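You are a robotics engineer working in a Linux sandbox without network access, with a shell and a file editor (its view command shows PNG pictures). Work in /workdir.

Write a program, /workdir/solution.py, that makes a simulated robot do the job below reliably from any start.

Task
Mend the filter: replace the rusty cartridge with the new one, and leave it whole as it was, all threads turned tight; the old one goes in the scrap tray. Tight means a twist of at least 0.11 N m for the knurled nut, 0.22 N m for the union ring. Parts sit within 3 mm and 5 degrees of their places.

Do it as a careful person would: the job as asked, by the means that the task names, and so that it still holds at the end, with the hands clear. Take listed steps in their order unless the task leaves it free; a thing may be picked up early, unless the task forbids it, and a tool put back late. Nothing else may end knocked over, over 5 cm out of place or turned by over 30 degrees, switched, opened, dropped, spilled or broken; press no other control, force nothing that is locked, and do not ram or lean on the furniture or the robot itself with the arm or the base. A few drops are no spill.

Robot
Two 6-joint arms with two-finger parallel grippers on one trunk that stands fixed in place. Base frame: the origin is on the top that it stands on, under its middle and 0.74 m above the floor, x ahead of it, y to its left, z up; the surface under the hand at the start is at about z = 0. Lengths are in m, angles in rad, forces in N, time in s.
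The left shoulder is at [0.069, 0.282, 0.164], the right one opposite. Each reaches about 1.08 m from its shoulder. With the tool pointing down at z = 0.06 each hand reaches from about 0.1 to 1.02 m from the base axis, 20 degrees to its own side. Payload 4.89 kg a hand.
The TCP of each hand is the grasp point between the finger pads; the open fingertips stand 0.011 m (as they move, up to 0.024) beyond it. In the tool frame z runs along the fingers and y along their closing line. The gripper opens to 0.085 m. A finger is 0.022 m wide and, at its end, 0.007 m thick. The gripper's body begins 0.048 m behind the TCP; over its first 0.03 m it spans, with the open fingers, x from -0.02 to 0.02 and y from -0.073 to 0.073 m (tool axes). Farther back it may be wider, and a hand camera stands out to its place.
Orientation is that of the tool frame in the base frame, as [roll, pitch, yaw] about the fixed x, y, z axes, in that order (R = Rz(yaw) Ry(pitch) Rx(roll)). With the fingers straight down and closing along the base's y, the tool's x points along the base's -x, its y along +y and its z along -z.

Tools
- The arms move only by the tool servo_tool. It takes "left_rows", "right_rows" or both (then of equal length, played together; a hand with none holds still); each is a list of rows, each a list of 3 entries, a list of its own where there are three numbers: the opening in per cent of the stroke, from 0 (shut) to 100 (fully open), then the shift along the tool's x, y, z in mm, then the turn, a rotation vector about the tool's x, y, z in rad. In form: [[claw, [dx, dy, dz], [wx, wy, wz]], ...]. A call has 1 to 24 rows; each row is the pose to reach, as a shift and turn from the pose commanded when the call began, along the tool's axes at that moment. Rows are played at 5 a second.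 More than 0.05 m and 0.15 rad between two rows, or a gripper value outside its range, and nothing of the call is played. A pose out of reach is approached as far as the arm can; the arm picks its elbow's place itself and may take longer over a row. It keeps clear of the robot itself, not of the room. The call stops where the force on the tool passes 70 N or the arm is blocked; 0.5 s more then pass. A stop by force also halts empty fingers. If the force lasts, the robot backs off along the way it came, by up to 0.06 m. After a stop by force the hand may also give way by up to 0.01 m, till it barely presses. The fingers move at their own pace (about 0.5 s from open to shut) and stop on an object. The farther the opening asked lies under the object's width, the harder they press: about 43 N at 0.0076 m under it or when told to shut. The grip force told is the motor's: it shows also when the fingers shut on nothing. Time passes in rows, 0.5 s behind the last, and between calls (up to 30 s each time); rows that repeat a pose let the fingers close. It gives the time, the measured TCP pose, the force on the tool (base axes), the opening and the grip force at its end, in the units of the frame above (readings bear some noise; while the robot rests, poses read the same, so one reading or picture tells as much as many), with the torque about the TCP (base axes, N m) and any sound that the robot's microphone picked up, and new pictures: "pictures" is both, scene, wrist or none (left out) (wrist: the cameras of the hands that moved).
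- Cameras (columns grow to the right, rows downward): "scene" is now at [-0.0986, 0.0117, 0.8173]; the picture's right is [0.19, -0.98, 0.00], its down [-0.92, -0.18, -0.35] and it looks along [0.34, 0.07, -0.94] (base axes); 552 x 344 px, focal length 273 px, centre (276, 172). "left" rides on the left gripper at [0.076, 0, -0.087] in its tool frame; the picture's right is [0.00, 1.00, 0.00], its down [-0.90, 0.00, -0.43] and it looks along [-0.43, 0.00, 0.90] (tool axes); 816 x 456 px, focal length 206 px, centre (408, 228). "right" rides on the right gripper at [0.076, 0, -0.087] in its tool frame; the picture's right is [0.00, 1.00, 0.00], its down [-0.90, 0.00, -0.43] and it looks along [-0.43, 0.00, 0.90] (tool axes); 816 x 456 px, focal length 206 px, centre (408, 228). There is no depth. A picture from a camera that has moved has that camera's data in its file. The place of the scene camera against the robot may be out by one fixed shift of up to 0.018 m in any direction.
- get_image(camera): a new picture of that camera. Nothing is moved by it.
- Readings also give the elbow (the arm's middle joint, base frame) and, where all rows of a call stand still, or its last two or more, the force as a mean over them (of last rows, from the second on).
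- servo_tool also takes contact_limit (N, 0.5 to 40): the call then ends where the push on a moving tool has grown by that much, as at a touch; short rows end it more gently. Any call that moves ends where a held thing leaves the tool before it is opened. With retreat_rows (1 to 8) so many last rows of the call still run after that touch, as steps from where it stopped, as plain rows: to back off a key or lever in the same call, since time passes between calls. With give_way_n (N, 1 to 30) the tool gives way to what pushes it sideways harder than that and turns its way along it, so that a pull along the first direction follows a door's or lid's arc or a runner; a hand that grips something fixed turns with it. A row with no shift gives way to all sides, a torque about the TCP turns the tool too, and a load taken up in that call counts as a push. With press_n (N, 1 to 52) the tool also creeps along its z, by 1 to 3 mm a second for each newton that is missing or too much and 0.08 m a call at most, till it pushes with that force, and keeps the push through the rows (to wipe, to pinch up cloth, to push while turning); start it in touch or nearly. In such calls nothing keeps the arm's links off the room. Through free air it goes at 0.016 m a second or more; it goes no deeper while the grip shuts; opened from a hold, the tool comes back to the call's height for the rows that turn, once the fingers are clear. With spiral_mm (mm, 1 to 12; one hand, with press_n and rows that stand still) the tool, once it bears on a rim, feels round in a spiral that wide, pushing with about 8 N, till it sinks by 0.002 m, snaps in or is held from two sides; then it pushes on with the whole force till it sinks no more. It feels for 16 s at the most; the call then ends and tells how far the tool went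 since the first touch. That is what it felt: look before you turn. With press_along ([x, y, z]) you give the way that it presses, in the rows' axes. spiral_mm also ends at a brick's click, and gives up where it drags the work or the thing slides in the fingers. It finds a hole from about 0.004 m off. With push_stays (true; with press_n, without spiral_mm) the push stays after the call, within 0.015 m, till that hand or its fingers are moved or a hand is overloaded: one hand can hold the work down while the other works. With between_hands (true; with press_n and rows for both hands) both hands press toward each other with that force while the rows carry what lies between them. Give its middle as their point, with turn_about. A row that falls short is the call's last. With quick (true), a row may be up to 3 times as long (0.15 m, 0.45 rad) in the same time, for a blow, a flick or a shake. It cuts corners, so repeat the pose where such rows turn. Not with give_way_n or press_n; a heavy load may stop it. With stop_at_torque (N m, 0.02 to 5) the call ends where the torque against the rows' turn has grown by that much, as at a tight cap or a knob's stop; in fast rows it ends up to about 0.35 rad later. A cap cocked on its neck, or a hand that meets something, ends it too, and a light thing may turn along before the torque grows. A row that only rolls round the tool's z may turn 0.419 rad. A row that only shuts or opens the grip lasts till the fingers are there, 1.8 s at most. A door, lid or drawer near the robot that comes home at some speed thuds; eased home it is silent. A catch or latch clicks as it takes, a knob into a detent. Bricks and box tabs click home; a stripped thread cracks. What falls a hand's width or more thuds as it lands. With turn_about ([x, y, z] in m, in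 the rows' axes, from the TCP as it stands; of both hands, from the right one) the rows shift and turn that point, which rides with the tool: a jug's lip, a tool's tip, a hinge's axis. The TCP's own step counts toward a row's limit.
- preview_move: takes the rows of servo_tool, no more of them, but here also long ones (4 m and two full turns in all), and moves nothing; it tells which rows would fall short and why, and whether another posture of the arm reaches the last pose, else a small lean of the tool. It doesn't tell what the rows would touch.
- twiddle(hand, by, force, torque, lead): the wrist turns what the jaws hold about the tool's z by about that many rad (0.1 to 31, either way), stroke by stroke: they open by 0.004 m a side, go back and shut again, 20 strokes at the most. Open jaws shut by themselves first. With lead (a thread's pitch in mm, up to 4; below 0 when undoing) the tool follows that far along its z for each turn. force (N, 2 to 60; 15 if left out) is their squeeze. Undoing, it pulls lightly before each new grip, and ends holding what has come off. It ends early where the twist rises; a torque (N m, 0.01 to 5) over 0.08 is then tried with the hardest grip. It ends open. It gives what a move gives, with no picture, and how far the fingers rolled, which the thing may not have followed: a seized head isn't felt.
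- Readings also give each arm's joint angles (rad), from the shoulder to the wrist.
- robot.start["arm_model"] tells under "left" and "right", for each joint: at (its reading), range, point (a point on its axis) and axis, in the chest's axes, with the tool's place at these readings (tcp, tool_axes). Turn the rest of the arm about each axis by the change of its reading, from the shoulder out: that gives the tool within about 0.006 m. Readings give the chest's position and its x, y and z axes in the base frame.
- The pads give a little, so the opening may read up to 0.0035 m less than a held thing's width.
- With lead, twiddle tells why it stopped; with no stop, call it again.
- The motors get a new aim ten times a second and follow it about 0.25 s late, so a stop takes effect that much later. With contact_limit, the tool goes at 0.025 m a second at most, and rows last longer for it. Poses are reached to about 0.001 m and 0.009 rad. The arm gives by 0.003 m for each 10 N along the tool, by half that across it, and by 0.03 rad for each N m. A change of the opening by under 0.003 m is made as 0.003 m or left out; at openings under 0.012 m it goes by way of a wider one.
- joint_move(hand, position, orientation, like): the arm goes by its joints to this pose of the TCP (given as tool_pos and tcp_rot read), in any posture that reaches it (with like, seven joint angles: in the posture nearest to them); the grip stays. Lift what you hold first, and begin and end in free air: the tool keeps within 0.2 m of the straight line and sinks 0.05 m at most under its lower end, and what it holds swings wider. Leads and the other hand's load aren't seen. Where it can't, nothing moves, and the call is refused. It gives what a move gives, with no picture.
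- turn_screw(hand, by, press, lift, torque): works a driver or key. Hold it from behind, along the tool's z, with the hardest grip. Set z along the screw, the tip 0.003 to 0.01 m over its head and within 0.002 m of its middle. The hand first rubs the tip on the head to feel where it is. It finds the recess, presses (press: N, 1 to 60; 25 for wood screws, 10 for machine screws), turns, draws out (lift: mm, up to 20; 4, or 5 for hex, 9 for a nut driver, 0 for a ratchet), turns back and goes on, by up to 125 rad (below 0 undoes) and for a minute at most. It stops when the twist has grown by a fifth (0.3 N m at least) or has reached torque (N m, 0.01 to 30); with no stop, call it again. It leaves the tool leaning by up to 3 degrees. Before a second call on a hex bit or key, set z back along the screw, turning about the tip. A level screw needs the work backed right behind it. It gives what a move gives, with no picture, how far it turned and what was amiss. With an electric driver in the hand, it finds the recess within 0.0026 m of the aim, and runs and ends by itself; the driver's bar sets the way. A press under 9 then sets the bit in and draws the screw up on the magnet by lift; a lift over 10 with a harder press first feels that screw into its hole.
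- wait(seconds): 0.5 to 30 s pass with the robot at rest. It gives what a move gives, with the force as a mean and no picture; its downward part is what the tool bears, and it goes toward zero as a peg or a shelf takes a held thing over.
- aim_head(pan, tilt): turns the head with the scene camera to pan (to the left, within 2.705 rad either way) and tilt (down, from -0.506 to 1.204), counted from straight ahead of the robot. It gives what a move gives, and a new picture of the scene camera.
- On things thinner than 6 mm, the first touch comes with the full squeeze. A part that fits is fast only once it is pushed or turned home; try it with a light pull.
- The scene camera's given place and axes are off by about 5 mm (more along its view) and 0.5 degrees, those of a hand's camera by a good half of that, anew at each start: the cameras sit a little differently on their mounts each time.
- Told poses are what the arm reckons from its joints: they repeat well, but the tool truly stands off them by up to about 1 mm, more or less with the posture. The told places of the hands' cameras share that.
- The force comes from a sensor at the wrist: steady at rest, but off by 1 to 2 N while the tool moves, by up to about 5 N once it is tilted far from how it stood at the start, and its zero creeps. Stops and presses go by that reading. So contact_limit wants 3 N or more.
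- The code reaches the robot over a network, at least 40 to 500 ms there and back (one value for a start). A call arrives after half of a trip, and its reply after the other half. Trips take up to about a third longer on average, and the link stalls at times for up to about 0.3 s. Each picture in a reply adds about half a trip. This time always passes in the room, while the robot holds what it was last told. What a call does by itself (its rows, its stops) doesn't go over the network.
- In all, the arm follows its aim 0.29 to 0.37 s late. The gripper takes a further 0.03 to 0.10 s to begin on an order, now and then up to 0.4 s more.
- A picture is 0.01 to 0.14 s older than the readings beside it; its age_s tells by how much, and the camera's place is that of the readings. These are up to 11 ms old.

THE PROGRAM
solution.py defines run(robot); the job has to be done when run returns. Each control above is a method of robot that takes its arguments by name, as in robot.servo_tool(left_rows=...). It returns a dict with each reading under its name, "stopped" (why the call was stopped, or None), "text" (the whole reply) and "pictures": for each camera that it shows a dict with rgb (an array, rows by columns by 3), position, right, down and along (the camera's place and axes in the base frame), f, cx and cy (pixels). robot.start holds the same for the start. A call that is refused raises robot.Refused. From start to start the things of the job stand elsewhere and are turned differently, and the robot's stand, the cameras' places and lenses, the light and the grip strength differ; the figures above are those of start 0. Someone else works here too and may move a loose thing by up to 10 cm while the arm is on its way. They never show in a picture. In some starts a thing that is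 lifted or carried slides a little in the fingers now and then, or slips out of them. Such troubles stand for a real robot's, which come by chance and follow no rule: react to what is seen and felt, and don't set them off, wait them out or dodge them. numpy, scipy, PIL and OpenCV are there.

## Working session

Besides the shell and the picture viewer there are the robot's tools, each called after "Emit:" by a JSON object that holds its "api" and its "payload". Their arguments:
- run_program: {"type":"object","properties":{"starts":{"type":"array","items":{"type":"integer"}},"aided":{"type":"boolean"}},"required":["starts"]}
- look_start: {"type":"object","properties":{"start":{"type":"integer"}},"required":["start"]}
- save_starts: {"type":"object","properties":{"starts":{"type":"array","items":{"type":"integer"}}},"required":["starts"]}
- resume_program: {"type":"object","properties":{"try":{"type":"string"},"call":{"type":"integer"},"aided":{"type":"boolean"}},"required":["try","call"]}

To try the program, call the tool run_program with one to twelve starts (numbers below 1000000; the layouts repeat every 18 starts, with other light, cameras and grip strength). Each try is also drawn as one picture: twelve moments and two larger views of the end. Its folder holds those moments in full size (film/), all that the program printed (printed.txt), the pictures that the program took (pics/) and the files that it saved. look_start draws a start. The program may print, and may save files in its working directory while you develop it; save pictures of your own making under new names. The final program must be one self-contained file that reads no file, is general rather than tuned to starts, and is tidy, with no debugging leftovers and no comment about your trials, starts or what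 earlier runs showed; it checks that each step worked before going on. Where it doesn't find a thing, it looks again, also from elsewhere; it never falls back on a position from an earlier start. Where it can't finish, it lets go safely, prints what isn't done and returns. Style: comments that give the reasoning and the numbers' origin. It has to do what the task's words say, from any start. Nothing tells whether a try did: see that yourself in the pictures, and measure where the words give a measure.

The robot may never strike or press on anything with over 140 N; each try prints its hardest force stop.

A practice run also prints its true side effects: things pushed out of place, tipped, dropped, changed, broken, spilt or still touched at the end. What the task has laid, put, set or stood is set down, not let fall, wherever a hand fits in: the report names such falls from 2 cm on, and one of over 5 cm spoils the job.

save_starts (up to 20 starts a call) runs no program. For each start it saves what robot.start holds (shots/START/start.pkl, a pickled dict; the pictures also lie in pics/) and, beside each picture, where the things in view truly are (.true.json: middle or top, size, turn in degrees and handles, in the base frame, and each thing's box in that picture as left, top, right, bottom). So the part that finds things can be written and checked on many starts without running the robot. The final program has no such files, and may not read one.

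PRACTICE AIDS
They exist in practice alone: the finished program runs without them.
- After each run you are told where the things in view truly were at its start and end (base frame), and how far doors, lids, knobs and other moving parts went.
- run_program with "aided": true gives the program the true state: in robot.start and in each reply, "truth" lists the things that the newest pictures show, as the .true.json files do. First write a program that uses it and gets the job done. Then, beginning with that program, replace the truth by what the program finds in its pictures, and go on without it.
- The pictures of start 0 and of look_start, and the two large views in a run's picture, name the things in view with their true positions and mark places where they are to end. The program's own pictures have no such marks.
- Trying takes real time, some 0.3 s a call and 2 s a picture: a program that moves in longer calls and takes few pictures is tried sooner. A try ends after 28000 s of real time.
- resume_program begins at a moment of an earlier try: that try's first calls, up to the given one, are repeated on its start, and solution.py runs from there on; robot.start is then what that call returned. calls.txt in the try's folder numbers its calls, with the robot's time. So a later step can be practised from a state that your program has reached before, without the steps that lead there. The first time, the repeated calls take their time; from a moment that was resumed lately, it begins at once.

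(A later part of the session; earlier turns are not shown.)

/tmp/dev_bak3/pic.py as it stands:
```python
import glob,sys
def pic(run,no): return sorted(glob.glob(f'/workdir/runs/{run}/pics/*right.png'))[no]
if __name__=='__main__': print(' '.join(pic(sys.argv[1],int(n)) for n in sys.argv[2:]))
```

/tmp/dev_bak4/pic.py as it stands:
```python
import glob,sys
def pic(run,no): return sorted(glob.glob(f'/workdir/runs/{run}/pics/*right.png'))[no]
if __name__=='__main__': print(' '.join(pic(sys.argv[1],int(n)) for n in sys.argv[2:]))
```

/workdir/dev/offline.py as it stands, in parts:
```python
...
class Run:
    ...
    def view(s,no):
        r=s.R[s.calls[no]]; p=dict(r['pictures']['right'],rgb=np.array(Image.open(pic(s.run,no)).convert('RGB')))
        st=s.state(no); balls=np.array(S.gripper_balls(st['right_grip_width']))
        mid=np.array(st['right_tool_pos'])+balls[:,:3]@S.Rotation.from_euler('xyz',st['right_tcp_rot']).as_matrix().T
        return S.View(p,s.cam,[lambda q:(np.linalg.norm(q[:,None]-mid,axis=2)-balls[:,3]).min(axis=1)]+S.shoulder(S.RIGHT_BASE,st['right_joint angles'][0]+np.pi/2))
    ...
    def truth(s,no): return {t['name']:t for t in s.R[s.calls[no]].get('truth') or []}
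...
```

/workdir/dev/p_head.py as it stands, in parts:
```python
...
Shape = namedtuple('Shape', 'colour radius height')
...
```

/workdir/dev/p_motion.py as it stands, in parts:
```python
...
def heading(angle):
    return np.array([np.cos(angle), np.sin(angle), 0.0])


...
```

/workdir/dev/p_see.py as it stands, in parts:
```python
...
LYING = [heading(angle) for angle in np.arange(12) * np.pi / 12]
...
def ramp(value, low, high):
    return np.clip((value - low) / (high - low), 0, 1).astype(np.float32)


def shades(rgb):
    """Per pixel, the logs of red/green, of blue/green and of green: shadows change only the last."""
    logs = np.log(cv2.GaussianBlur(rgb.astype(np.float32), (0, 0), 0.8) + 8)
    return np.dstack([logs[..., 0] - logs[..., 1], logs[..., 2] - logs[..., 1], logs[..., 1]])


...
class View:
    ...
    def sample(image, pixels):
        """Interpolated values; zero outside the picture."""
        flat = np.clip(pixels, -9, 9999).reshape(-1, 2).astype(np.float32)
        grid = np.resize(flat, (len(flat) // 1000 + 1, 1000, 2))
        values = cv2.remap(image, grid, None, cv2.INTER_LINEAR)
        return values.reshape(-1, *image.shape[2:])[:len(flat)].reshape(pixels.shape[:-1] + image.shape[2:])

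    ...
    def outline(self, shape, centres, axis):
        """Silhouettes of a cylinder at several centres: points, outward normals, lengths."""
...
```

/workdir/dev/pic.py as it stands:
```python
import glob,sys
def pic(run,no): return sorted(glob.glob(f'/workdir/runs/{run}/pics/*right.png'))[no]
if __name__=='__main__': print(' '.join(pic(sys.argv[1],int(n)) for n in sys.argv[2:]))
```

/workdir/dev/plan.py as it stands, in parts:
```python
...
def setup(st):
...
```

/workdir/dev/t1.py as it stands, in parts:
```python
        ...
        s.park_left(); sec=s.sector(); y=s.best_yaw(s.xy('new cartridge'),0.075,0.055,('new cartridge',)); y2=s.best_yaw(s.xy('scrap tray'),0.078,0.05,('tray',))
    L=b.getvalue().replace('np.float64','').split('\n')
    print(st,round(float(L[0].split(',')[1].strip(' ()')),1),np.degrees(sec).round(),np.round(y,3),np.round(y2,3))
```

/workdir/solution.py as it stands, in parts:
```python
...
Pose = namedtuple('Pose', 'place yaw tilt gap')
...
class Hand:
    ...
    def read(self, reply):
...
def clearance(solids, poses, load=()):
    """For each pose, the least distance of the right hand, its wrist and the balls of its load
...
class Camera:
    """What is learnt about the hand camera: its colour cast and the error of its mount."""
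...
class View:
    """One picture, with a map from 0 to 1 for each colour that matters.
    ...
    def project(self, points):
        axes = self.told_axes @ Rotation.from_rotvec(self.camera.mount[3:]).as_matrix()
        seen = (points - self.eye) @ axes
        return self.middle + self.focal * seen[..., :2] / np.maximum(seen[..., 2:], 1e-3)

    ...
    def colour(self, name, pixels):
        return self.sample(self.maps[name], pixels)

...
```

View /workdir/m0.png

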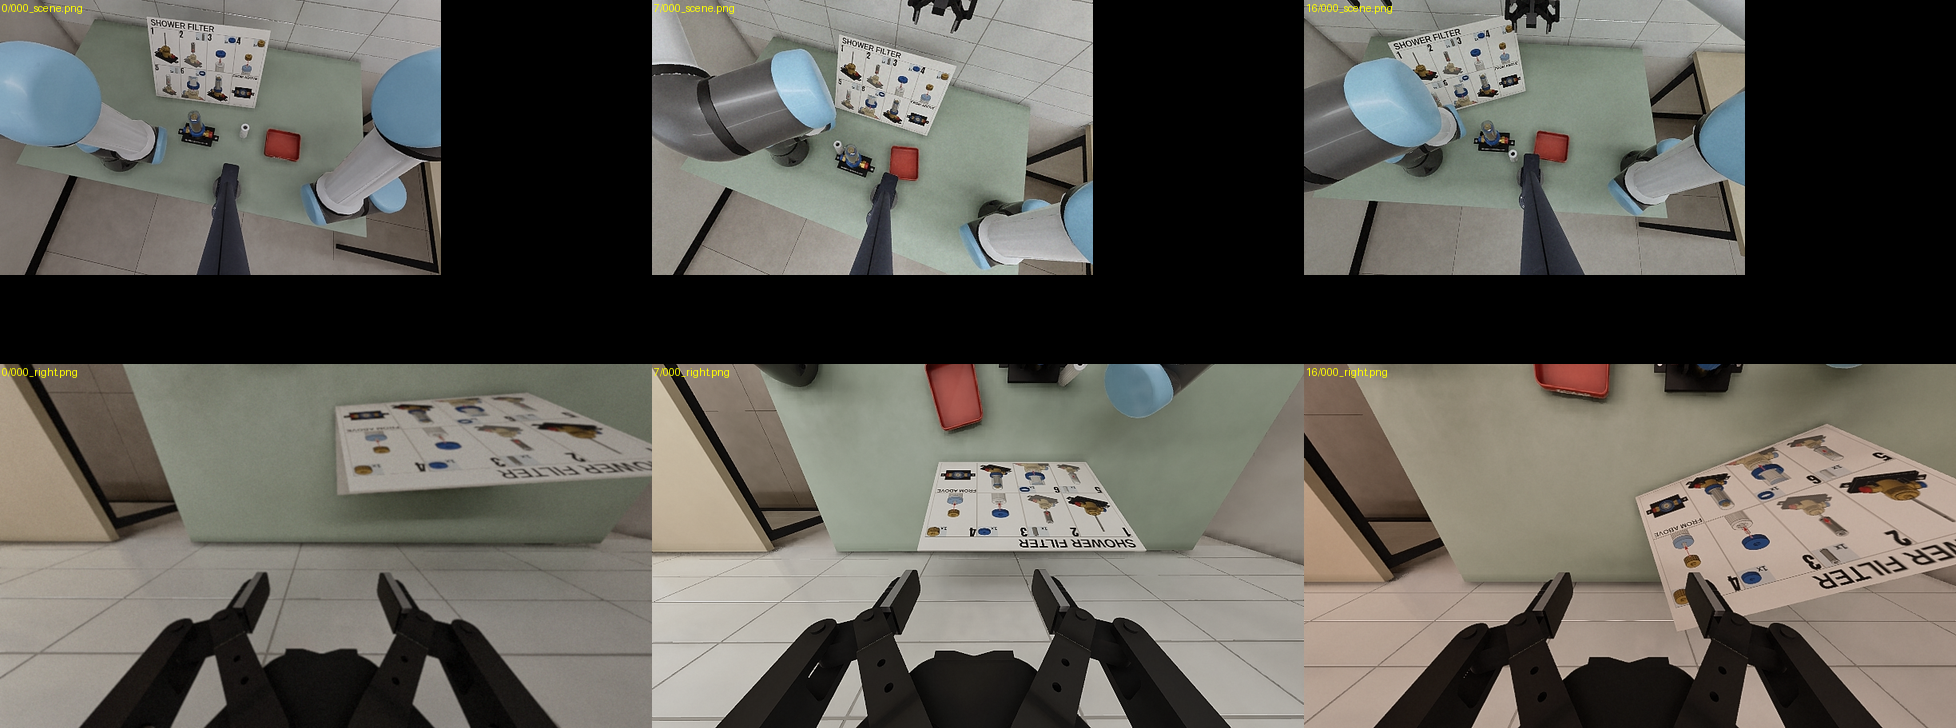

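```bash
cd /workdir; cat > /tmp/w.py <<'E'
import sys; sys.path.insert(0,'/workdir/dev')
from plan import *
wall=lambda p: 1.0-p[:,0]
src=open('/workdir/solution.py').read()
for nm,p,yaw,t in [('3',(542.6,-109.4,121.9),.258,-.466),('3',(564.2,-37.7,119),1.041,-.59),('3',(504.7,-128.9,119.4),0,-.616),('3',(505.4,-128.9,118.8),3.14,.613),('16',(484.6,-95.9,108.1),.521,-.506)]:
    lo,hi=.3,1.
    for _ in range(20):
        m=(lo+hi)/2
        if S.clearance([lambda q:m-q[:,0]],[S.Pose(np.array(p)/1000,yaw,t,.066)])[0]>0 : hi=m
        else: lo=m
    print(nm,round(m,3))
for st in range(18):
    j,m=setup(st)
    cam=S.Camera(); vs=S.View(m.start['pictures']['scene'],cam)
    xs=np.arange(.3,.9,.005); out=[]
    for y in (-.42,-.35,-.28):
        pts=np.c_[xs,np.full(len(xs),y),0*xs]; g=vs.colour('table',vs.project(pts))>.5
        out.append(round(xs[g].max(),3) if g.any() else None)
    print(st,j.axis[:2],out,np.round(m.start['right_tool_pos'],2))
E
python /tmp/w.py | sed 's/np.float64//g' | head -30
```

```text
3 0.71
3 0.692
3 0.705
3 0.706
16 0.647
0 [0.19 0.15] [(0.685), (0.685), (0.685)] [ 0.56 -0.07  0.38]
1 [0.19 0.15] [(0.705), (0.705), (0.7)] [0.39 0.04 0.33]
2 [0.19 0.15] [(0.685), (0.685), (0.685)] [0.47 0.02 0.4 ]
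3 [0.19 0.15] [(0.7), (0.7), (0.705)] [ 0.47 -0.07  0.46]
4 [0.19 0.1 ] [(0.685), (0.685), (0.685)] [ 0.38 -0.07  0.43]
5 [0.19 0.05] [(0.7), (0.7), (0.7)] [ 0.43 -0.36  0.44]
6 [0.19 0.15] [(0.7), (0.7), (0.705)] [ 0.39 -0.    0.46]
7 [0.09 0.15] [(0.585), (0.585), (0.585)] [0.39 0.02 0.44]
8 [0.19 0.15] [(0.685), (0.685), (0.69)] [ 0.47 -0.02  0.43]
9 [0.19 0.15] [(0.69), (0.69), (0.695)] [0.47 0.02 0.41]
10 [0.19 0.15] [(0.695), (0.69), (0.69)] [0.39 0.02 0.43]
11 [0.19 0.05] [(0.715), (0.725), (0.595)] [ 0.55 -0.47  0.38]
12 [0.19 0.15] [(0.685), (0.69), (0.69)] [0.39 0.03 0.39]
13 [0.19 0.1 ] [(0.695), (0.7), (0.695)] [ 0.5  -0.25  0.42]
14 [0.19 0.15] [(0.7), (0.7), (0.7)] [ 0.47 -0.05  0.46]
15 [0.19 0.15] [(0.71), (0.71), (0.715)] [0.38 0.06 0.42]
16 [0.14 0.15] [(0.635), (0.635), (0.635)] [0.39 0.02 0.33]
17 [0.19 0.1 ] [(0.68), (0.68), (0.685)] [ 0.47 -0.09  0.37]
```

```bash
cd /workdir; cat dev/offline.py; python - <<'E'
import sys; sys.path.insert(0,'/workdir/dev')
from offline import *
r=Run('025_start12'); print(r.truth(25))
E
```

```text
"""views(run) -> list of (call number, View, reply) for the right camera's get_image calls, with the logged mount."""
import sys,re,glob,numpy as np
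sys.path[:0]=['/workdir','/workdir/dev']
from PIL import Image
from rep import replies
from pic import pic
import solution as S
class Run:
    def __init__(s,run):
        s.run=run; s.R=replies(run); s.log=open(f'/workdir/runs/{run}/log.txt').read().split('\n')
        s.cam=S.Camera(); s.calls={}
        for l in s.log:
            m=re.search(r'#(\d+) picture (\d+)',l)
            if m: s.calls[int(m[2])]=int(m[1])
            m=re.search(r'= axis \[(.*?)\] mount \[(.*?)\]',l)
            if m: s.axis=np.array(m[1].split(),float)/1000; s.mount=np.array(m[2].split(),float)/1000
            m=re.search(r'seek_leaflet.*-> \(([\d.]+),\[(.*?)\]',l)
            if m and float(m[1])>.4: s.leaflet=np.array(m[2].split(),float)/1000
            m=re.search(r'= tray \[(.*?)\] (-?\d+)',l)
            if m and not hasattr(s,'tray'): s.tray=np.r_[np.array(m[1].split(),float)/1000,np.radians(float(m[2]))]
        s.view(1); s.cam.mount=s.mount
    def view(s,no):
        r=s.R[s.calls[no]]; p=dict(r['pictures']['right'],rgb=np.array(Image.open(pic(s.run,no)).convert('RGB')))
        st=s.state(no); balls=np.array(S.gripper_balls(st['right_grip_width']))
        mid=np.array(st['right_tool_pos'])+balls[:,:3]@S.Rotation.from_euler('xyz',st['right_tcp_rot']).as_matrix().T
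        return S.View(p,s.cam,[lambda q:(np.linalg.norm(q[:,None]-mid,axis=2)-balls[:,3]).min(axis=1)]+S.shoulder(S.RIGHT_BASE,st['right_joint angles'][0]+np.pi/2))
    def state(s,no):
        n=s.calls[no]
        while 'right_tool_pos' not in s.R[n]: n-=1
        return s.R[n]
    def truth(s,no): return {t['name']:t for t in s.R[s.calls[no]].get('truth') or []}
    def job(s):
        from mock import Mock
        j=S.Job(Mock(0)); j.camera=s.cam; j.axis=s.axis; j.ports=-np.pi/2; j.tray=s.tray; j.leaflet=[S.easel(*s.leaflet)]; return j
{'new cartridge': {'name': 'new cartridge', 'centre': [0.048, 0.163, 0.038], 'size': [0.03, 0.03, 0.075], 'yaw': -155.0, 'tilt': 0, 'foot_top_z': [0.0, 0.075]}, 'end disc': {'name': 'end disc', 'centre': [0.19, 0.15, 0.15], 'size': [0.034, 0.034, 0.009], 'yaw': -90.0, 'tilt': 0, 'foot_top_z': [0.146, 0.155]}, 'filter bowl': {'name': 'filter bowl', 'centre': [0.376, -0.2, 0.027], 'size': [0.051, 0.051, 0.112], 'yaw': 59.0, 'tilt': 88, 'foot_top_z': [-0.004, 0.058]}, 'knurled nut': {'name': 'knurled nut', 'centre': [0.19, 0.15, 0.161], 'size': [0.023, 0.023, 0.012], 'yaw': -90.0, 'tilt': 0, 'foot_top_z': [0.155, 0.167]}, 'union ring': {'name': 'union ring', 'centre': [0.392, -0.21, 0.029], 'size': [0.059, 0.059, 0.018], 'yaw': 59.0, 'tilt': 90, 'foot_top_z': [-0.005, 0.063]}, 'rusty cartridge': {'name': 'rusty cartridge', 'centre': [0.19, 0.15, 0.109], 'size': [0.03, 0.03, 0.075], 'yaw': -90.0, 'tilt': 0, 'foot_top_z': [0.071, 0.146]}, 'scrap tray': {'name': 'scrap tray', 'centre': [0.169, -0.105, 0.013], 'size': [0.13, 0.11, 0.025], 'yaw': 91.0, 'tilt': 0, 'foot_top_z': [0.0, 0.025]}, 'leaflet': {'name': 'leaflet', 'centre': [0.447, 0.17, 0.133], 'size': [0.42, 0.193, 0.265], 'yaw': -106.0, 'tilt': 0, 'foot_top_z': [0.0, 0.265]}}
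```

```bash
cd /workdir; cat > dev/bowlset.py <<'E'
import sys,re,glob,pickle; sys.path.insert(0,'/workdir/dev')
from offline import *
def cases():
  for d in sorted(glob.glob('/workdir/runs/02[345]_start*')):
    run=d.split('/')[-1]; L=open(d+'/log.txt').read().split('\n'); r=None; last=None
    for i,l in enumerate(L):
        m=re.search(r'locate\(bowl, (view\d+(?:, view\d+)*), near=.*least=0.3',l)
        if not m: continue
        k=re.search(r'= bowl \[(.*?)\] .* LYING \[(.*?)\]',L[i+1])
        if not k: continue
        r=r or Run(run); nos=[int(x) for x in re.findall(r'\d+',m[1])]
        T=r.truth(nos[-1])
        if 'filter bowl' not in T: continue
        c=np.array(T['filter bowl']['centre'])
        if last is not None and np.linalg.norm(c-last)<.01: continue
        last=c; way=np.array(k[2].split(),float); way/=np.linalg.norm(way)
        yield run,nos,r,np.array(k[1].split(),float)/1000,way,T
E
cat > /tmp/b.py <<'E'
import sys,time; sys.path.insert(0,'/workdir/dev')
from bowlset import *
import cv2
GL=S.Shape(None,0.022,0.112)
def contrast(v,centres,axis,lo,hi):
    points,normals,lengths=v.outline(GL,centres,axis)
    g=[v.sample(v.grey,points+k*normals) for k in (-1.5,0,1.5)]
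    return np.sum(S.ramp(np.ptp(g,axis=0),lo,hi)*lengths,axis=1)/lengths.sum(axis=1)
for run,nos,r,ring,way,T in cases():
    vs=[r.view(n) for n in nos]
    for v in vs: v.grey=S.shades(v.rgb)[...,2].copy()
    b=np.arctan2(way[1],way[0]); sl=np.arcsin(way[2]); out=[]
    c=np.array(T['filter bowl']['centre']); 
    for lo,hi in ((.02,.06),(.03,.1)):
      best=[]
      for db in np.radians(np.arange(-20,21,4)):
        for ds in np.radians(np.arange(-20,21,5)):
            w=np.cos(sl+ds)*S.heading(b+db)+np.sin(sl+ds)*S.UP
            ce=ring+np.arange(-.05,.051,.004)[:,None]*w
            sc=np.mean([contrast(v,ce,w,lo,hi) for v in vs],axis=0); best.append((sc.max(),ce[sc.argmax()],w))
      s,ce,w=max(best,key=lambda x:x[0]); out.append(f'{s:.2f} err {np.round(1000*(ce-c)).astype(int)}')
    print(run,nos[0],len(nos),'off %.0f'%(1000*np.linalg.norm(c-T['union ring']['centre'])),'tilt',T['filter bowl']['tilt'],*out,flush=True)
E
python /tmp/b.py 2>&1 | head -80
```

```text
023_start15 13 4 off 52 tilt 95 0.88 err [ 2 -2  0] 0.76 err [ 2 -6  0]
023_start15 22 4 off 56 tilt 94 0.78 err [13 -5 -3] 0.61 err [10 -3  0]
023_start15 30 4 off 41 tilt 107 0.88 err [ 3  4 -6] 0.79 err [ 7 -7  3]
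023_start3 24 4 off 48 tilt 95 0.81 err [ 6 -1 -3] 0.71 err [ 6 -1 -3]
023_start3 36 4 off 56 tilt 94 0.86 err [101 -26  13] 0.73 err [100 -29  -4]
023_start4 13 3 off 51 tilt 94 0.84 err [  5  -9 -10] 0.75 err [  5  -9 -10]
023_start5 15 4 off 29 tilt 96 0.87 err [-1 -2  1] 0.76 err [ -1 -72  16]
023_start5 19 4 off 14 tilt 97 0.76 err [-1  2  0] 0.59 err [-1  1 -1]
023_start5 29 4 off 23 tilt 96 0.82 err [  7 -62   7] 0.69 err [  0 -65  16]
023_start5 33 4 off 26 tilt 96 0.75 err [-2 -2  1] 0.61 err [-4 -5  2]
023_start5 45 4 off 35 tilt 95 0.82 err [ 1  3 -6] 0.68 err [ -5 -79   3]
023_start5 62 4 off 26 tilt 96 0.74 err [0 1 1] 0.55 err [ 2  4 -4]
023_start6 13 4 off 48 tilt 94 0.78 err [ 6  1 -3] 0.63 err [ 6  1 -3]
023_start6 37 4 off 54 tilt 94 0.78 err [11 -4 -3] 0.63 err [ 5  1 -9]
023_start6 58 4 off 56 tilt 100 0.80 err [18  0 -7] 0.70 err [57 -7 12]
024_start0 30 4 off 26 tilt 96 0.75 err [12 -2 -7] 0.56 err [ 8 -1 -4]
024_start0 34 4 off 21 tilt 96 0.70 err [ 3 -2 -6] 0.50 err [ 3 -2 -6]
024_start0 43 4 off 41 tilt 95 0.76 err [-1 -2 -7] 0.59 err [-1 -2 -7]
024_start12 47 4 off 26 tilt 96 0.80 err [-1 -1  1] 0.65 err [ 0 -3 -7]
024_start12 85 4 off 56 tilt 94 0.86 err [-8  6  0] 0.72 err [-8  6  0]
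024_start15 13 4 off 52 tilt 94 0.87 err [ 1 -2  0] 0.76 err [ 2 -5  0]
024_start15 48 4 off 56 tilt 94 0.81 err [ 3 -8  0] 0.62 err [ 3 -8  0]
024_start15 58 4 off 36 tilt 107 0.91 err [  9 -11 -13] 0.81 err [ 10 -13 -21]
024_start15 62 4 off 4 tilt 88 0.62 err [-21  32  -5] 0.48 err [-21  32  -5]
024_start15 71 4 off 34 tilt 78 0.89 err [ 0  3 -1] 0.75 err [ 0  3 -1]
024_start15 75 4 off 37 tilt 95 0.81 err [ 2 -1  0] 0.60 err [ 2 -1  0]
024_start3 24 4 off 55 tilt 94 0.83 err [-10  11  -6] 0.68 err [-4  4 -4]
024_start4 13 4 off 49 tilt 94 0.88 err [ 0  5 -4] 0.77 err [-2  2 -4]
024_start4 18 4 off 31 tilt 96 0.89 err [-2  3 -2] 0.74 err [-2  3 -2]
024_start4 22 4 off 21 tilt 96 0.85 err [ 0  0 -3] 0.68 err [ 0  0 -3]
024_start4 30 4 off 13 tilt 106 0.91 err [-1 -1 -2] 0.84 err [-1  0 -1]
024_start5 14 4 off 49 tilt 94 0.76 err [-4  3 -4] 0.60 err [-80  41  15]
024_start5 18 4 off 54 tilt 94 0.81 err [-7  6  0] 0.61 err [-7  6  0]
024_start5 27 4 off 48 tilt 95 0.77 err [-2  3  0] 0.61 err [-89  30   8]
024_start5 31 4 off 53 tilt 94 0.77 err [-6  5  0] 0.62 err [ -9  11 -10]
024_start5 43 4 off 51 tilt 94 0.81 err [-3 10 -3] 0.66 err [ 0  3 -4]
024_start5 62 4 off 47 tilt 95 0.76 err [-90  25   4] 0.63 err [-91  22   4]
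024_start5 66 4 off 53 tilt 94 0.80 err [-5  6  0] 0.63 err [-9  8 -3]
024_start6 25 4 off 49 tilt 95 0.91 err [-2  7  1] 0.77 err [2 4 4]
025_start0 29 4 off 11 tilt 97 0.69 err [ 3  0 -3] 0.53 err [-3  3  1]
025_start0 38 4 off 40 tilt 59 0.85 err [ 1 -2 -2] 0.71 err [-72 -10 -35]
025_start0 42 4 off 51 tilt 94 0.77 err [-6  0 -4] 0.61 err [-5  0  0]
025_start0 55 4 off 21 tilt 96 0.73 err [ 9 -2 -3] 0.60 err [ 9 -2 -3]
025_start0 59 4 off 15 tilt 97 0.74 err [ 2 -2 -4] 0.55 err [ 2 -2 -4]
025_start1 17 4 off 46 tilt 95 0.84 err [-1 -4  1] 0.61 err [-1  3 -9]
025_start1 26 4 off 50 tilt 94 0.76 err [ 3 -8 -3] 0.61 err [ 1 -1 -4]
025_start1 39 4 off 13 tilt 112 0.90 err [-21  39   3] 0.79 err [-21  39   3]
025_start1 43 4 off 21 tilt 88 0.72 err [-1  1  2] 0.50 err [-1  1  2]
025_start12 18 4 off 17 tilt 98 0.86 err [ 0 -2 -1] 0.72 err [-3 -4  1]
025_start12 22 4 off 19 tilt 88 0.80 err [-3  0  0] 0.65 err [-3  0  0]
025_start15 13 4 off 27 tilt 96 0.83 err [ 1  2 -4] 0.70 err [2 0 1]
025_start15 17 4 off 54 tilt 94 0.81 err [ 4 -7  4] 0.58 err [ 4 -7  0]
025_start15 26 4 off 29 tilt 79 0.84 err [ 1  1 -3] 0.69 err [  1   7 -14]
025_start15 30 4 off 17 tilt 97 0.65 err [ 2  1 -2] 0.46 err [-3  7  1]
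025_start15 50 4 off 54 tilt 94 0.88 err [ 4 -7  4] 0.78 err [ 4 -7  4]
025_start15 54 4 off 56 tilt 94 0.78 err [ 5 -8  4] 0.60 err [ 5 -8  0]
025_start15 63 4 off 28 tilt 75 0.75 err [0 5 1] 0.60 err [ 10 -12  -6]
025_start3 14 4 off 55 tilt 94 0.80 err [16  4 -2] 0.68 err [ 5 -1 -4]
025_start3 24 4 off 56 tilt 94 0.89 err [13  4  1] 0.79 err [13  4  1]
025_start3 46 4 off 35 tilt 95 0.79 err [  1  -1 -10] 0.65 err [-19  80 -10]
025_start3 56 4 off 22 tilt 96 0.78 err [ 0  0 -1] 0.62 err [ 2  4 -1]
025_start3 77 4 off 43 tilt 95 0.74 err [ 1  2 -8] 0.58 err [-3 -2 -6]
025_start3 109 4 off 45 tilt 95 0.77 err [ 0 -1  0] 0.60 err [ 0 -1 -4]
025_start4 14 4 off 39 tilt 95 0.84 err [ 0  2 -3] 0.68 err [ 0  2 -3]
025_start4 24 4 off 13 tilt 97 0.78 err [-3  3  1] 0.61 err [-3  3  0]
025_start4 39 4 off 29 tilt 75 0.92 err [-66  -8 -17] 0.84 err [-66  -8 -17]
025_start4 43 4 off 21 tilt 96 0.74 err [-1  0 -3] 0.60 err [-1  0 -3]
025_start4 66 4 off 34 tilt 95 0.85 err [ 0  1 -3] 0.71 err [ -3  -1 -10]
025_start4 133 4 off 57 tilt 94 0.81 err [11 -8 -3] 0.66 err [11 -8 -3]
025_start4 139 4 off 29 tilt 95 0.77 err [-1 -1  0] 0.63 err [-1 -1  0]
025_start4 143 4 off 33 tilt 95 0.86 err [-1  1 -3] 0.73 err [ -4   1 -10]
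025_start6 25 4 off 41 tilt 95 0.73 err [-83   5  -3] 0.60 err [-83   5  -3]
025_start6 29 4 off 33 tilt 95 0.74 err [ 4 -1 -6] 0.57 err [  3  -1 -10]
025_start6 44 4 off 41 tilt 95 0.70 err [-73  32  15] 0.58 err [-73  32  15]
025_start6 48 4 off 35 tilt 95 0.73 err [ 2 -2 -6] 0.54 err [ 2 -2 -6]
025_start6 63 4 off 49 tilt 94 0.82 err [-4  7  1] 0.61 err [-2  4 -4]
025_start6 71 4 off 49 tilt 95 0.84 err [-5  6 -3] 0.66 err [-5  6 -3]
```

```bash
cd /workdir; nproc; cat > /tmp/b.py <<'E'
import sys,time; sys.path.insert(0,'/workdir/dev')
from bowlset import *
import cv2, multiprocessing as mp
cv2.setNumThreads(0)
GL=S.Shape(None,0.022,0.112)
def contrast(v,centres,axis,mode,lo,hi):
    points,normals,lengths=v.outline(GL,centres,axis)
    def ptp(at,d): return S.ramp(np.ptp([v.sample(v.grey,at+k*d) for k in (-1.5,0,1.5)],axis=0),lo,hi)
    s=ptp(points,normals)
    if mode=='along': s=s-ptp(points,normals[...,::-1]*[1,-1])
    if mode=='out': s=s*(1-ptp(points+5*normals,normals))
    if mode=='tab': s=s*v.colour('table',points+4*normals)
    if mode=='along.5': s=s-.5*ptp(points,normals[...,::-1]*[1,-1])
    return np.sum(s*lengths,axis=1)/lengths.sum(axis=1)
MODES=[('',.015,.04),('along',.02,.06),('along.5',.015,.04),('out',.02,.06),('out',.015,.04),('tab',.02,.06),('tab',.015,.04)]
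C=list(cases())
def one(i):
    run,nos,r,ring,way,T=C[i]
    vs=[r.view(n) for n in nos]
    for v in vs: v.grey=S.shades(v.rgb)[...,2].copy()
    b=np.arctan2(way[1],way[0]); sl=np.arcsin(way[2]); out=[]
    c=np.array(T['filter bowl']['centre']); 
    for mode in MODES:
      best=[]
      for db in np.radians(np.arange(-16,17,4)):
        for ds in np.radians(np.arange(-15,16,5)):
            w=np.cos(sl+ds)*S.heading(b+db)+np.sin(sl+ds)*S.UP
            ce=ring+np.arange(-.056,.0561,.004)[:,None]*w
            sc=np.mean([contrast(v,ce,w,*mode) for v in vs],axis=0); best.append((sc.max(),ce[sc.argmax()],w))
      s,ce,w=max(best,key=lambda x:x[0]); out.append(1000*np.linalg.norm(ce-c))
    return out
with mp.Pool(6) as p: E=np.array(p.map(one,range(len(C))))
for m,e in zip(MODES,E.T): print(m,'median %.1f'%np.median(e),'>15:',(e>15).sum(),'>30:',[C[i][0][:3]+'_'+C[i][0][9:]+':'+str(C[i][1][0]) for i in np.where(e>30)[0]],len(e))
E
OMP_NUM_THREADS=1 timeout 560 python /tmp/b.py 2>&1 | head -30
```

```text
2
('', 0.015, 0.04) median 5.9 >15: 9 >30: ['023_3:36', '023_5:15', '024_5:62', '025_4:39', '025_6:25'] 77
('along', 0.02, 0.06) median 3.8 >15: 2 >30: [] 77
('along.5', 0.015, 0.04) median 4.2 >15: 1 >30: [] 77
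('out', 0.02, 0.06) median 4.4 >15: 4 >30: ['025_1:39'] 77
('out', 0.015, 0.04) median 3.7 >15: 6 >30: ['024_0:30', '024_15:58', '025_1:39'] 77
('tab', 0.02, 0.06) median 5.9 >15: 5 >30: ['025_0:38', '025_1:39', '025_15:63'] 77
('tab', 0.015, 0.04) median 5.7 >15: 5 >30: ['025_0:38', '025_1:39', '025_15:63'] 77
```

```bash
cd /workdir; cat > /tmp/b2.py <<'E'
import sys,time; sys.path.insert(0,'/workdir/dev')
from bowlset import *
import cv2, multiprocessing as mp
cv2.setNumThreads(0)
GL=S.Shape(None,0.022,0.112)
def contrast(v,shape,centres,axis):
    points,normals,lengths=v.outline(shape,centres,axis)
    def ptp(at,d): return S.ramp(np.ptp([v.sample(v.grey,at+k*d) for k in (-1.5,0,1.5)],axis=0),.015,.04)
    s=ptp(points,normals)-.5*ptp(points,normals[...,::-1]*[1,-1])
    return np.sum(s*lengths,axis=1)/lengths.sum(axis=1)
C=list(cases())
def one(i):
    run,nos,r,ring,way,T=C[i]
    vs=[r.view(n) for n in nos]
    for v in vs: v.grey=S.shades(v.rgb)[...,2].copy()
    b=np.arctan2(way[1],way[0]); sl=np.arcsin(way[2]); out=[]
    c=np.array(T['filter bowl']['centre']); best=[]
    for db in np.radians(np.arange(-16,17,4)):
        for ds in np.radians(np.arange(-15,16,5)):
            w=np.cos(sl+ds)*S.heading(b+db)+np.sin(sl+ds)*S.UP
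            ce=ring+np.arange(-.056,.0561,.004)[:,None]*w
            sc=np.mean([contrast(v,GL,ce,w) for v in vs],axis=0); best.append((sc.max(),ce[sc.argmax()],w))
    s,ce,w=max(best,key=lambda x:x[0])
    if (c-T['union ring']['centre'])@w<0: w=-w
    res=[]
    for R,H in ((.0255,.002),(.025,.0)):
      F=S.Shape(None,R,H)
      f=[np.mean([contrast(v,F,ce+sg*np.arange(.046,.0661,.002)[:,None]*w,w) for v in vs],axis=0).max() for sg in (-1,1)]
      res.append(f[0]-f[1])
    return f"{run[:3]}_{run[9:]}:{nos[0]} off{1000*np.linalg.norm(c-T['union ring']['centre']):.0f} t{T['filter bowl']['tilt']} {res[0]:.2f}/{res[1]:.2f}"
with mp.Pool(2) as p: print(' | '.join(p.map(one,range(len(C)))))
E
OMP_NUM_THREADS=1 timeout 560 python /tmp/b2.py 2>&1 | head -30
```

```text
023_15:13 off52 t95 0.06/0.07 | 023_15:22 off56 t94 0.21/0.18 | 023_15:30 off41 t107 -0.02/-0.00 | 023_3:24 off48 t95 0.17/0.17 | 023_3:36 off56 t94 0.10/-0.01 | 023_4:13 off51 t94 0.11/0.06 | 023_5:15 off29 t96 0.07/0.06 | 023_5:19 off14 t97 -0.07/-0.09 | 023_5:29 off23 t96 0.05/0.04 | 023_5:33 off26 t96 0.09/0.11 | 023_5:45 off35 t95 0.10/0.07 | 023_5:62 off26 t96 0.13/0.09 | 023_6:13 off48 t94 0.24/0.20 | 023_6:37 off54 t94 0.28/0.38 | 023_6:58 off56 t100 0.17/0.12 | 024_0:30 off26 t96 0.02/0.01 | 024_0:34 off21 t96 -0.11/-0.10 | 024_0:43 off41 t95 0.15/0.13 | 024_12:47 off26 t96 0.09/0.08 | 024_12:85 off56 t94 0.14/0.10 | 024_15:13 off52 t94 0.12/0.09 | 024_15:48 off56 t94 0.30/0.30 | 024_15:58 off36 t107 -0.04/-0.03 | 024_15:62 off4 t88 -0.10/-0.08 | 024_15:71 off34 t78 0.01/0.02 | 024_15:75 off37 t95 0.19/0.16 | 024_3:24 off55 t94 0.22/0.24 | 024_4:13 off49 t94 0.02/0.01 | 024_4:18 off31 t96 0.09/0.03 | 024_4:22 off21 t96 0.08/0.03 | 024_4:30 off13 t106 -0.12/-0.22 | 024_5:14 off49 t94 0.17/0.22 | 024_5:18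 off54 t94 0.29/0.29 | 024_5:27 off48 t95 0.21/0.19 | 024_5:31 off53 t94 0.20/0.14 | 024_5:43 off51 t94 0.21/0.20 | 024_5:62 off47 t95 0.18/0.25 | 024_5:66 off53 t94 0.24/0.32 | 024_6:25 off49 t95 0.15/0.13 | 025_0:29 off11 t97 0.05/0.04 | 025_0:38 off40 t59 0.17/0.10 | 025_0:42 off51 t94 0.21/0.27 | 025_0:55 off21 t96 0.11/0.08 | 025_0:59 off15 t97 -0.04/-0.07 | 025_1:17 off46 t95 0.21/0.21 | 025_1:26 off50 t94 0.19/0.23 | 025_1:39 off13 t112 0.06/0.05 | 025_1:43 off21 t88 0.05/0.05 | 025_12:18 off17 t98 0.08/0.07 | 025_12:22 off19 t88 -0.03/-0.10 | 025_15:13 off27 t96 -0.03/-0.03 | 025_15:17 off54 t94 0.06/0.10 | 025_15:26 off29 t79 0.26/0.20 | 025_15:30 off17 t97 -0.04/-0.05 | 025_15:50 off54 t94 0.15/0.11 | 025_15:54 off56 t94 0.24/0.29 | 025_15:63 off28 t75 -0.05/-0.03 | 025_3:14 off55 t94 0.38/0.37 | 025_3:24 off56 t94 0.01/-0.08 | 025_3:46 off35 t95 0.05/0.03 | 025_3:56 off22 t96 -0.09/-0.08 | 025_3:77 off43 t95 0.18/0.21 | 025_3:109 off45 t95 0.19/0.13 | 025_4:14 off39 t95 0.12/0.03 | 025_4:24 off13 t97 0.05/0.02 | 025_4:39 off29 t75 -0.02/0.01 | 025_4:43 off21 t96 -0.01/0.03 | 025_4:66 off34 t95 0.20/0.23 | 025_4:133 off57 t94 0.18/0.16 | 025_4:139 off29 t95 0.13/0.08 | 025_4:143 off33 t95 0.06/0.13 | 025_6:25 off41 t95 0.09/0.09 | 025_6:29 off33 t95 0.20/0.15 | 025_6:44 off41 t95 0.21/0.19 | 025_6:48 off35 t95 0.16/0.18 | 025_6:63 off49 t94 0.28/0.24 | 025_6:71 off49 t95 0.19/0.18
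```

```bash
cd /workdir; cat runs/02[1345]_*/log.txt | grep -o ' w[0-9.]*/[2-5][0-9] ' | sed 's/ w//; s/\/.*//' | python -c "
import sys,numpy as np
w=np.array([float(x) for x in sys.stdin])
for c in (22.5,29.7,33,44,58.7):
    s=w[(w>c-1.7)&(w<c+ (1.7 if c==29.7 else 2.5))]; print(c,len(s),np.percentile(s-c,[0,1,50,99,99.9,100]).round(1))
"
```

```text
22.5 940 [-0.7 -0.5  0.1  0.4  0.4  0.4]
29.7 922 [-0.9 -0.9 -0.5  0.4  0.4  0.4]
33 207 [-1.4 -1.4  0.5  0.7  0.7  0.7]
44 765 [-1.6 -1.3 -0.4  0.9  2.4  2.4]
58.7 2051 [-0.4 -0.4  0.1  0.2  0.2  0.2]
```

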